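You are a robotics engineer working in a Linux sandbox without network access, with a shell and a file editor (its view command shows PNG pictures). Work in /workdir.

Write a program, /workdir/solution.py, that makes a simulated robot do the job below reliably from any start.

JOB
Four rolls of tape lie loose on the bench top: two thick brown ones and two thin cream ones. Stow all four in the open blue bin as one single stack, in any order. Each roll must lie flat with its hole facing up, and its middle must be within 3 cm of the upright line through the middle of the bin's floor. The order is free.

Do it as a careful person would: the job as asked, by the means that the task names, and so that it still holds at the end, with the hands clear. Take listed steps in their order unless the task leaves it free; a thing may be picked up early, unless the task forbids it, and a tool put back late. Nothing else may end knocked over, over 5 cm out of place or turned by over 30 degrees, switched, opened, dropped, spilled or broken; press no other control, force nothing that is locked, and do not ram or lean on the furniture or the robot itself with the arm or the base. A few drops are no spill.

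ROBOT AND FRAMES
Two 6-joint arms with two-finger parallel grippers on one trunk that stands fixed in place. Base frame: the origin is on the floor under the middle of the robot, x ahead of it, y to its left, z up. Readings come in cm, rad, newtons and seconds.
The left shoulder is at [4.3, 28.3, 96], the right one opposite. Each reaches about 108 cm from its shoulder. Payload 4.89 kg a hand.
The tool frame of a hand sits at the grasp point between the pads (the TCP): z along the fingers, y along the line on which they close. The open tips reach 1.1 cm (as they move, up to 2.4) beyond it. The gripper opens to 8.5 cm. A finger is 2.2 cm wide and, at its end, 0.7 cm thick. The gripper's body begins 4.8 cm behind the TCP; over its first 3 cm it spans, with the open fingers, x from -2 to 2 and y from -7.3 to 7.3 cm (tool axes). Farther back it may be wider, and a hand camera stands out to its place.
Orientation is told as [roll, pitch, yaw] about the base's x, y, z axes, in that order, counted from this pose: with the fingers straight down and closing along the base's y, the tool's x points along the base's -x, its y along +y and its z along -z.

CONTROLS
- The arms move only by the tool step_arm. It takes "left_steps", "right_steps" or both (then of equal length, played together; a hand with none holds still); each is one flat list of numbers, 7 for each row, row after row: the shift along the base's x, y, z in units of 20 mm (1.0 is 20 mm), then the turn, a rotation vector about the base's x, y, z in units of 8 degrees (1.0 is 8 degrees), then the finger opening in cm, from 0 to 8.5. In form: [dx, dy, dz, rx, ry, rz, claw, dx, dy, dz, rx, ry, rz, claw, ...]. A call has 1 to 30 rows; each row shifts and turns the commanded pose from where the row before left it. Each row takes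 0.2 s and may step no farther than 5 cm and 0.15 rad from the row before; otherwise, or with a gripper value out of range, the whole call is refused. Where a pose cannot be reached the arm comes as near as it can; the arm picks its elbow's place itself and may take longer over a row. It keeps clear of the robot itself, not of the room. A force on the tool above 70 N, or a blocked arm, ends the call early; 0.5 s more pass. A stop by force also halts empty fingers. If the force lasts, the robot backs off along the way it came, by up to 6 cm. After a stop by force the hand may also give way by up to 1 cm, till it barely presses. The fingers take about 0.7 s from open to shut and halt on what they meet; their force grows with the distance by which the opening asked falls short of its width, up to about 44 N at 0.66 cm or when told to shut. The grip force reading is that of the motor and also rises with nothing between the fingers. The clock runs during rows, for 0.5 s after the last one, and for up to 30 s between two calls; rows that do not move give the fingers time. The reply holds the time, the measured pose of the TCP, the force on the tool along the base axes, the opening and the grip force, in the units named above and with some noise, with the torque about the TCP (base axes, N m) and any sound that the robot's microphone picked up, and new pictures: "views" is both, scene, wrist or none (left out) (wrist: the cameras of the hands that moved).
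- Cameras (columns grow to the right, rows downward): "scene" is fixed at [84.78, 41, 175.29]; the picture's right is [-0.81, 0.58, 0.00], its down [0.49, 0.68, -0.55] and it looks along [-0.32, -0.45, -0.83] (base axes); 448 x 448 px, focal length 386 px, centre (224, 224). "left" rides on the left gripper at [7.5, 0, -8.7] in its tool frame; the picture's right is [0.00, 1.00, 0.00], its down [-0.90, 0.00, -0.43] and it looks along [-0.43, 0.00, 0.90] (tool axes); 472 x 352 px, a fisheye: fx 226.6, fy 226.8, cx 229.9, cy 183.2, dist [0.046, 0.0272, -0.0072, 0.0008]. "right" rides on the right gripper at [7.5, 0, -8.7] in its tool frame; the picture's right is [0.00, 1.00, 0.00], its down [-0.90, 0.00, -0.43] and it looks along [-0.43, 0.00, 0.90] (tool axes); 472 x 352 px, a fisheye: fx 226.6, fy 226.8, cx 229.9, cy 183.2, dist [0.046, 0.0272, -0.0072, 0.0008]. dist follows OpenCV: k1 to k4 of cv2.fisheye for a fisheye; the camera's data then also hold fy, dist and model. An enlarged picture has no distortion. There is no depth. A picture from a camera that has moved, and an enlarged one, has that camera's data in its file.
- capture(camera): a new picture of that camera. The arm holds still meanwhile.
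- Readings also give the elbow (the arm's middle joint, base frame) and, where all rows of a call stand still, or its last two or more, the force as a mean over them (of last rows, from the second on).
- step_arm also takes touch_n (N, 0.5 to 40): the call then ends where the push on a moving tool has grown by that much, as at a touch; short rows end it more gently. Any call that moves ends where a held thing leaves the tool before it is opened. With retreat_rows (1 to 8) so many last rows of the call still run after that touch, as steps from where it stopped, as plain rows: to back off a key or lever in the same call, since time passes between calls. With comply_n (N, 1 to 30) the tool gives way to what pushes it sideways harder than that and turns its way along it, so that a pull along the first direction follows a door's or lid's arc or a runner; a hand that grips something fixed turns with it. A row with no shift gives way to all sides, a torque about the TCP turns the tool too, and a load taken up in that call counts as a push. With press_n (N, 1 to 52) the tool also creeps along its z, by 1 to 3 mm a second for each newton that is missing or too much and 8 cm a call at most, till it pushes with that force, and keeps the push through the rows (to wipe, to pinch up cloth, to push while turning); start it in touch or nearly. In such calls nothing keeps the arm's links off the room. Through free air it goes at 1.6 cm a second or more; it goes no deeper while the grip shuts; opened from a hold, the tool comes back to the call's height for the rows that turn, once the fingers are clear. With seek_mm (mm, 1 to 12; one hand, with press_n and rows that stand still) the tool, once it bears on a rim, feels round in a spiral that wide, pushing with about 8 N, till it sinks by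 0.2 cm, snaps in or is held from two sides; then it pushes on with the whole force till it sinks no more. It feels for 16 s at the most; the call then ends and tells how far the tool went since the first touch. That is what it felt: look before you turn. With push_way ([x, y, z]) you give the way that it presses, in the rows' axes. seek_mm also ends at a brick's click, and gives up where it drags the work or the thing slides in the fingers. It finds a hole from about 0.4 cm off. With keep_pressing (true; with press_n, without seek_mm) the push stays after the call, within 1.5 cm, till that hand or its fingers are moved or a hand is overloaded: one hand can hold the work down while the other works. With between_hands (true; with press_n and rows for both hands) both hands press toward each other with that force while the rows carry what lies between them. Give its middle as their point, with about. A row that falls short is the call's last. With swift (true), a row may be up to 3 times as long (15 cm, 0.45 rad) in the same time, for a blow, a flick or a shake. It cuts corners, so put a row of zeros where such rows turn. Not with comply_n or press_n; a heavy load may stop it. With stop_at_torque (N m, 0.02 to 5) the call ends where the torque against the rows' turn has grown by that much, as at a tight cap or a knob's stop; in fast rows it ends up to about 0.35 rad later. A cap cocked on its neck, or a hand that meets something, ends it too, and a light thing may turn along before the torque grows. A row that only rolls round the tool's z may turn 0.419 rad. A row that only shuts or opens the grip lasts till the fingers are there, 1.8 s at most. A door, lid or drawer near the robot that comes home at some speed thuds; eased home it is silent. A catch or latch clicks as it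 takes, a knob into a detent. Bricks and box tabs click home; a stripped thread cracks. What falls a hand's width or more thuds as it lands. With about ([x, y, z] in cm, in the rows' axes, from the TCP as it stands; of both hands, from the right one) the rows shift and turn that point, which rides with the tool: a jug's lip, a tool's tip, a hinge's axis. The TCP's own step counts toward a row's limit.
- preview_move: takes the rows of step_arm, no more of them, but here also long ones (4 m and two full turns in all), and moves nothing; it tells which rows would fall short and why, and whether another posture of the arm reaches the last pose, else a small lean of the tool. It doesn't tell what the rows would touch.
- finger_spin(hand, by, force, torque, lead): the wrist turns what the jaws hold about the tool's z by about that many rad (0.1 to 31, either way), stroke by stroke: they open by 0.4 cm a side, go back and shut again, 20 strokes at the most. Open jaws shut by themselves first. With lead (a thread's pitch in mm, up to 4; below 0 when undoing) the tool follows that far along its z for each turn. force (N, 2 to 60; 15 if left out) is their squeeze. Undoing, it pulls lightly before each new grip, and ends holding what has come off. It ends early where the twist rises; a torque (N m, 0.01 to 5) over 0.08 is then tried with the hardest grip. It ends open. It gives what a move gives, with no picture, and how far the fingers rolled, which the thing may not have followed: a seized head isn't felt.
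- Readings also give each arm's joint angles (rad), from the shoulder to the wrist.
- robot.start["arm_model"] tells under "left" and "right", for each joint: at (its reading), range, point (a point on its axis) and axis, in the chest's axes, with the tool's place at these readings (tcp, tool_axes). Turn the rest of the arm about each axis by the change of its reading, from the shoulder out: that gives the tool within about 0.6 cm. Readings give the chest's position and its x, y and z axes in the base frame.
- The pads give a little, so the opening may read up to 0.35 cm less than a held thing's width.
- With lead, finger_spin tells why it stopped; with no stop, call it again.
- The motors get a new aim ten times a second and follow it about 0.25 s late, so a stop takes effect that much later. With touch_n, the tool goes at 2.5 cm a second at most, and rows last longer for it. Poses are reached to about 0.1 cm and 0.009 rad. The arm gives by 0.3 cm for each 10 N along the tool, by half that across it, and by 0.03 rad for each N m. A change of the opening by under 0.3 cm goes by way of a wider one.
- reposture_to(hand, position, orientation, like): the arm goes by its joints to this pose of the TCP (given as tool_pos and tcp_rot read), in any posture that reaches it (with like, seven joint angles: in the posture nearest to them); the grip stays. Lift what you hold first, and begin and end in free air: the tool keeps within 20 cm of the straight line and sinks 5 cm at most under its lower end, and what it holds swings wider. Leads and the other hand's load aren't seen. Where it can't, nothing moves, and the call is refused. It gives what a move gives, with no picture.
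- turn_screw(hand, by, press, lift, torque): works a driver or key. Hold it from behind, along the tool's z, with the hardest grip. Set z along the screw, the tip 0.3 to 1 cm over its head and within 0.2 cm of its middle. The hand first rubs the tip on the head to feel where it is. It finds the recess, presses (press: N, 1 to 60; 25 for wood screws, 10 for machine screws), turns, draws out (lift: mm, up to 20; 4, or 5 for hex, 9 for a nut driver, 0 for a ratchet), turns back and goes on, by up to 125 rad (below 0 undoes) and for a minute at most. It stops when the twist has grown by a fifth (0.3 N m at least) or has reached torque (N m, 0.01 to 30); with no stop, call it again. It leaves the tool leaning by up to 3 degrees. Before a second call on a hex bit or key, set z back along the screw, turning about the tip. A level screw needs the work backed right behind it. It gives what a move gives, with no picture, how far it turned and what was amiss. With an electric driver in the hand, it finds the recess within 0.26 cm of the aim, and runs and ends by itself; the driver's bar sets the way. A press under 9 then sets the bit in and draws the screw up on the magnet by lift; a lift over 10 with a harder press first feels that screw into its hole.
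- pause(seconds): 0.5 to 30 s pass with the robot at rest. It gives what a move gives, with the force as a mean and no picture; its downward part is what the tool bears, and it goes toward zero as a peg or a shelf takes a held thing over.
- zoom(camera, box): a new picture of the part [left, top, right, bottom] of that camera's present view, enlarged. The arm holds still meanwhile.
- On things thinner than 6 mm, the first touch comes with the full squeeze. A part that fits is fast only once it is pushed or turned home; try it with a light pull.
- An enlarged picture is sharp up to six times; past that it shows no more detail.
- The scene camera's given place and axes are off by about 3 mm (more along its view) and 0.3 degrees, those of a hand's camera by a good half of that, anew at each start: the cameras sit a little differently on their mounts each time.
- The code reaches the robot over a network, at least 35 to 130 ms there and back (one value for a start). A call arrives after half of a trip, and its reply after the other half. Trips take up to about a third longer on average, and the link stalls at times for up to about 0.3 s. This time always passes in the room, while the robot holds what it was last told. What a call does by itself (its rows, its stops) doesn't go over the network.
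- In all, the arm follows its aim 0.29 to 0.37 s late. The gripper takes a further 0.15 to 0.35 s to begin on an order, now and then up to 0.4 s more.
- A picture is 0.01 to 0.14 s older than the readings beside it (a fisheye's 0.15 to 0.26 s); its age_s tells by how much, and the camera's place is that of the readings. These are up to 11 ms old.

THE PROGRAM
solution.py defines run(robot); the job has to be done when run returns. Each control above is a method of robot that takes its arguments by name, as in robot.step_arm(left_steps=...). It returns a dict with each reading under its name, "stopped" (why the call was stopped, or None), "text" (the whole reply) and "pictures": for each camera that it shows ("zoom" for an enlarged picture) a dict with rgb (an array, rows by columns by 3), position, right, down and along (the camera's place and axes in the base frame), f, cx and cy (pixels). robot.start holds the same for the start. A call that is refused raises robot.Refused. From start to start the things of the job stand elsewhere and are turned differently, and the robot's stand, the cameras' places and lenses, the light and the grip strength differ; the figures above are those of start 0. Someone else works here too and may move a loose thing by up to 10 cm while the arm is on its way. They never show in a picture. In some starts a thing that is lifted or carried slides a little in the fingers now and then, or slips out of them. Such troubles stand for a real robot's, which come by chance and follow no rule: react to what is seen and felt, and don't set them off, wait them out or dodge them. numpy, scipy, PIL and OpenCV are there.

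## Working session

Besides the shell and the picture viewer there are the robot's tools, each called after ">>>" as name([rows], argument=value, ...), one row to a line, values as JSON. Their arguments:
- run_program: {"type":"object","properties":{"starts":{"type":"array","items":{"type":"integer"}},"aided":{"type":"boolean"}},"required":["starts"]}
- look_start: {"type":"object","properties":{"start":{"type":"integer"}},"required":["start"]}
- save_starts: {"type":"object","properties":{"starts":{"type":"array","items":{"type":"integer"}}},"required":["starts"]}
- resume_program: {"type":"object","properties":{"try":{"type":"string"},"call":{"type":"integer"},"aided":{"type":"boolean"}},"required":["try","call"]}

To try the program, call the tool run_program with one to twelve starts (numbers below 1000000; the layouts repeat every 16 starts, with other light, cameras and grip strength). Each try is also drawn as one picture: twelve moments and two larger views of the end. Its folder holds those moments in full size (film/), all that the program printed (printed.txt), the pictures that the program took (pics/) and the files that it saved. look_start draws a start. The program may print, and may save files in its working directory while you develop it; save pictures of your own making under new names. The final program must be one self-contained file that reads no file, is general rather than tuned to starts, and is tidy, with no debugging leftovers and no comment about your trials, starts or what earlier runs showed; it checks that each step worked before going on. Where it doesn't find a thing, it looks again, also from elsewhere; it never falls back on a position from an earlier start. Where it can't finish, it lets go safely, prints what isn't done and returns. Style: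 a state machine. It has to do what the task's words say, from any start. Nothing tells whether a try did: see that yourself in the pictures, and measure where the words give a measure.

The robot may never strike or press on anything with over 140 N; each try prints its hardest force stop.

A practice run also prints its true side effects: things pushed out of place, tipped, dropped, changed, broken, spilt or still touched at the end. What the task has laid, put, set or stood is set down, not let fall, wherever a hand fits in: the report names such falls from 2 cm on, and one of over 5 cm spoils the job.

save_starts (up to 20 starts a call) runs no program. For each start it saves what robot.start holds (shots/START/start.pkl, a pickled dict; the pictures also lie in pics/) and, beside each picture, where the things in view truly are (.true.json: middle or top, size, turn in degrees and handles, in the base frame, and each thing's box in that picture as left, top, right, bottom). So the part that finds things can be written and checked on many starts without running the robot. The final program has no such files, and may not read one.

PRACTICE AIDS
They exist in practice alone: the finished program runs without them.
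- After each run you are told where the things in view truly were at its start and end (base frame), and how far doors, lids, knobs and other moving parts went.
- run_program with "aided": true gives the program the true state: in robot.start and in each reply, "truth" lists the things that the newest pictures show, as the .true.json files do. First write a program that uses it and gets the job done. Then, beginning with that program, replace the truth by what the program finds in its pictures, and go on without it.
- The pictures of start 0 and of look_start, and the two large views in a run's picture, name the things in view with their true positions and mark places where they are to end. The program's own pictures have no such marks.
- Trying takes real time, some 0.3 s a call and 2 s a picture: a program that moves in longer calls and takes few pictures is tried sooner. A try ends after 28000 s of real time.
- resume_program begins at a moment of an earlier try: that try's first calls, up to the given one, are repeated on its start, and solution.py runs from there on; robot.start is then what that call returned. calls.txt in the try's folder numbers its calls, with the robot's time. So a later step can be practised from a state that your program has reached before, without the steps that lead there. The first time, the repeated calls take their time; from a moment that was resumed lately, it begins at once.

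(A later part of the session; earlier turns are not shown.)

View /tmp/ends.png

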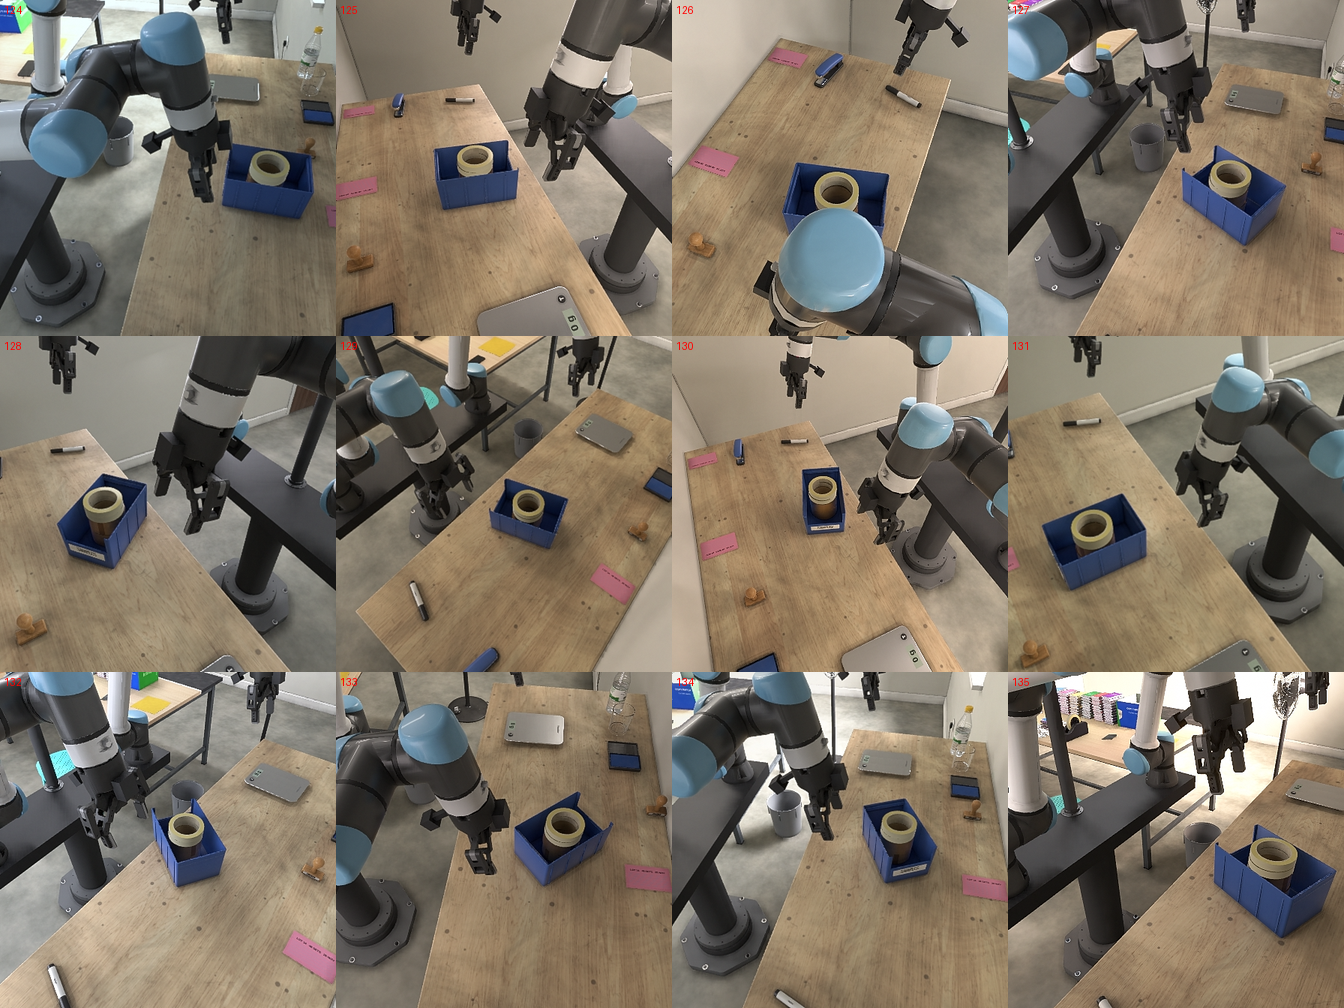

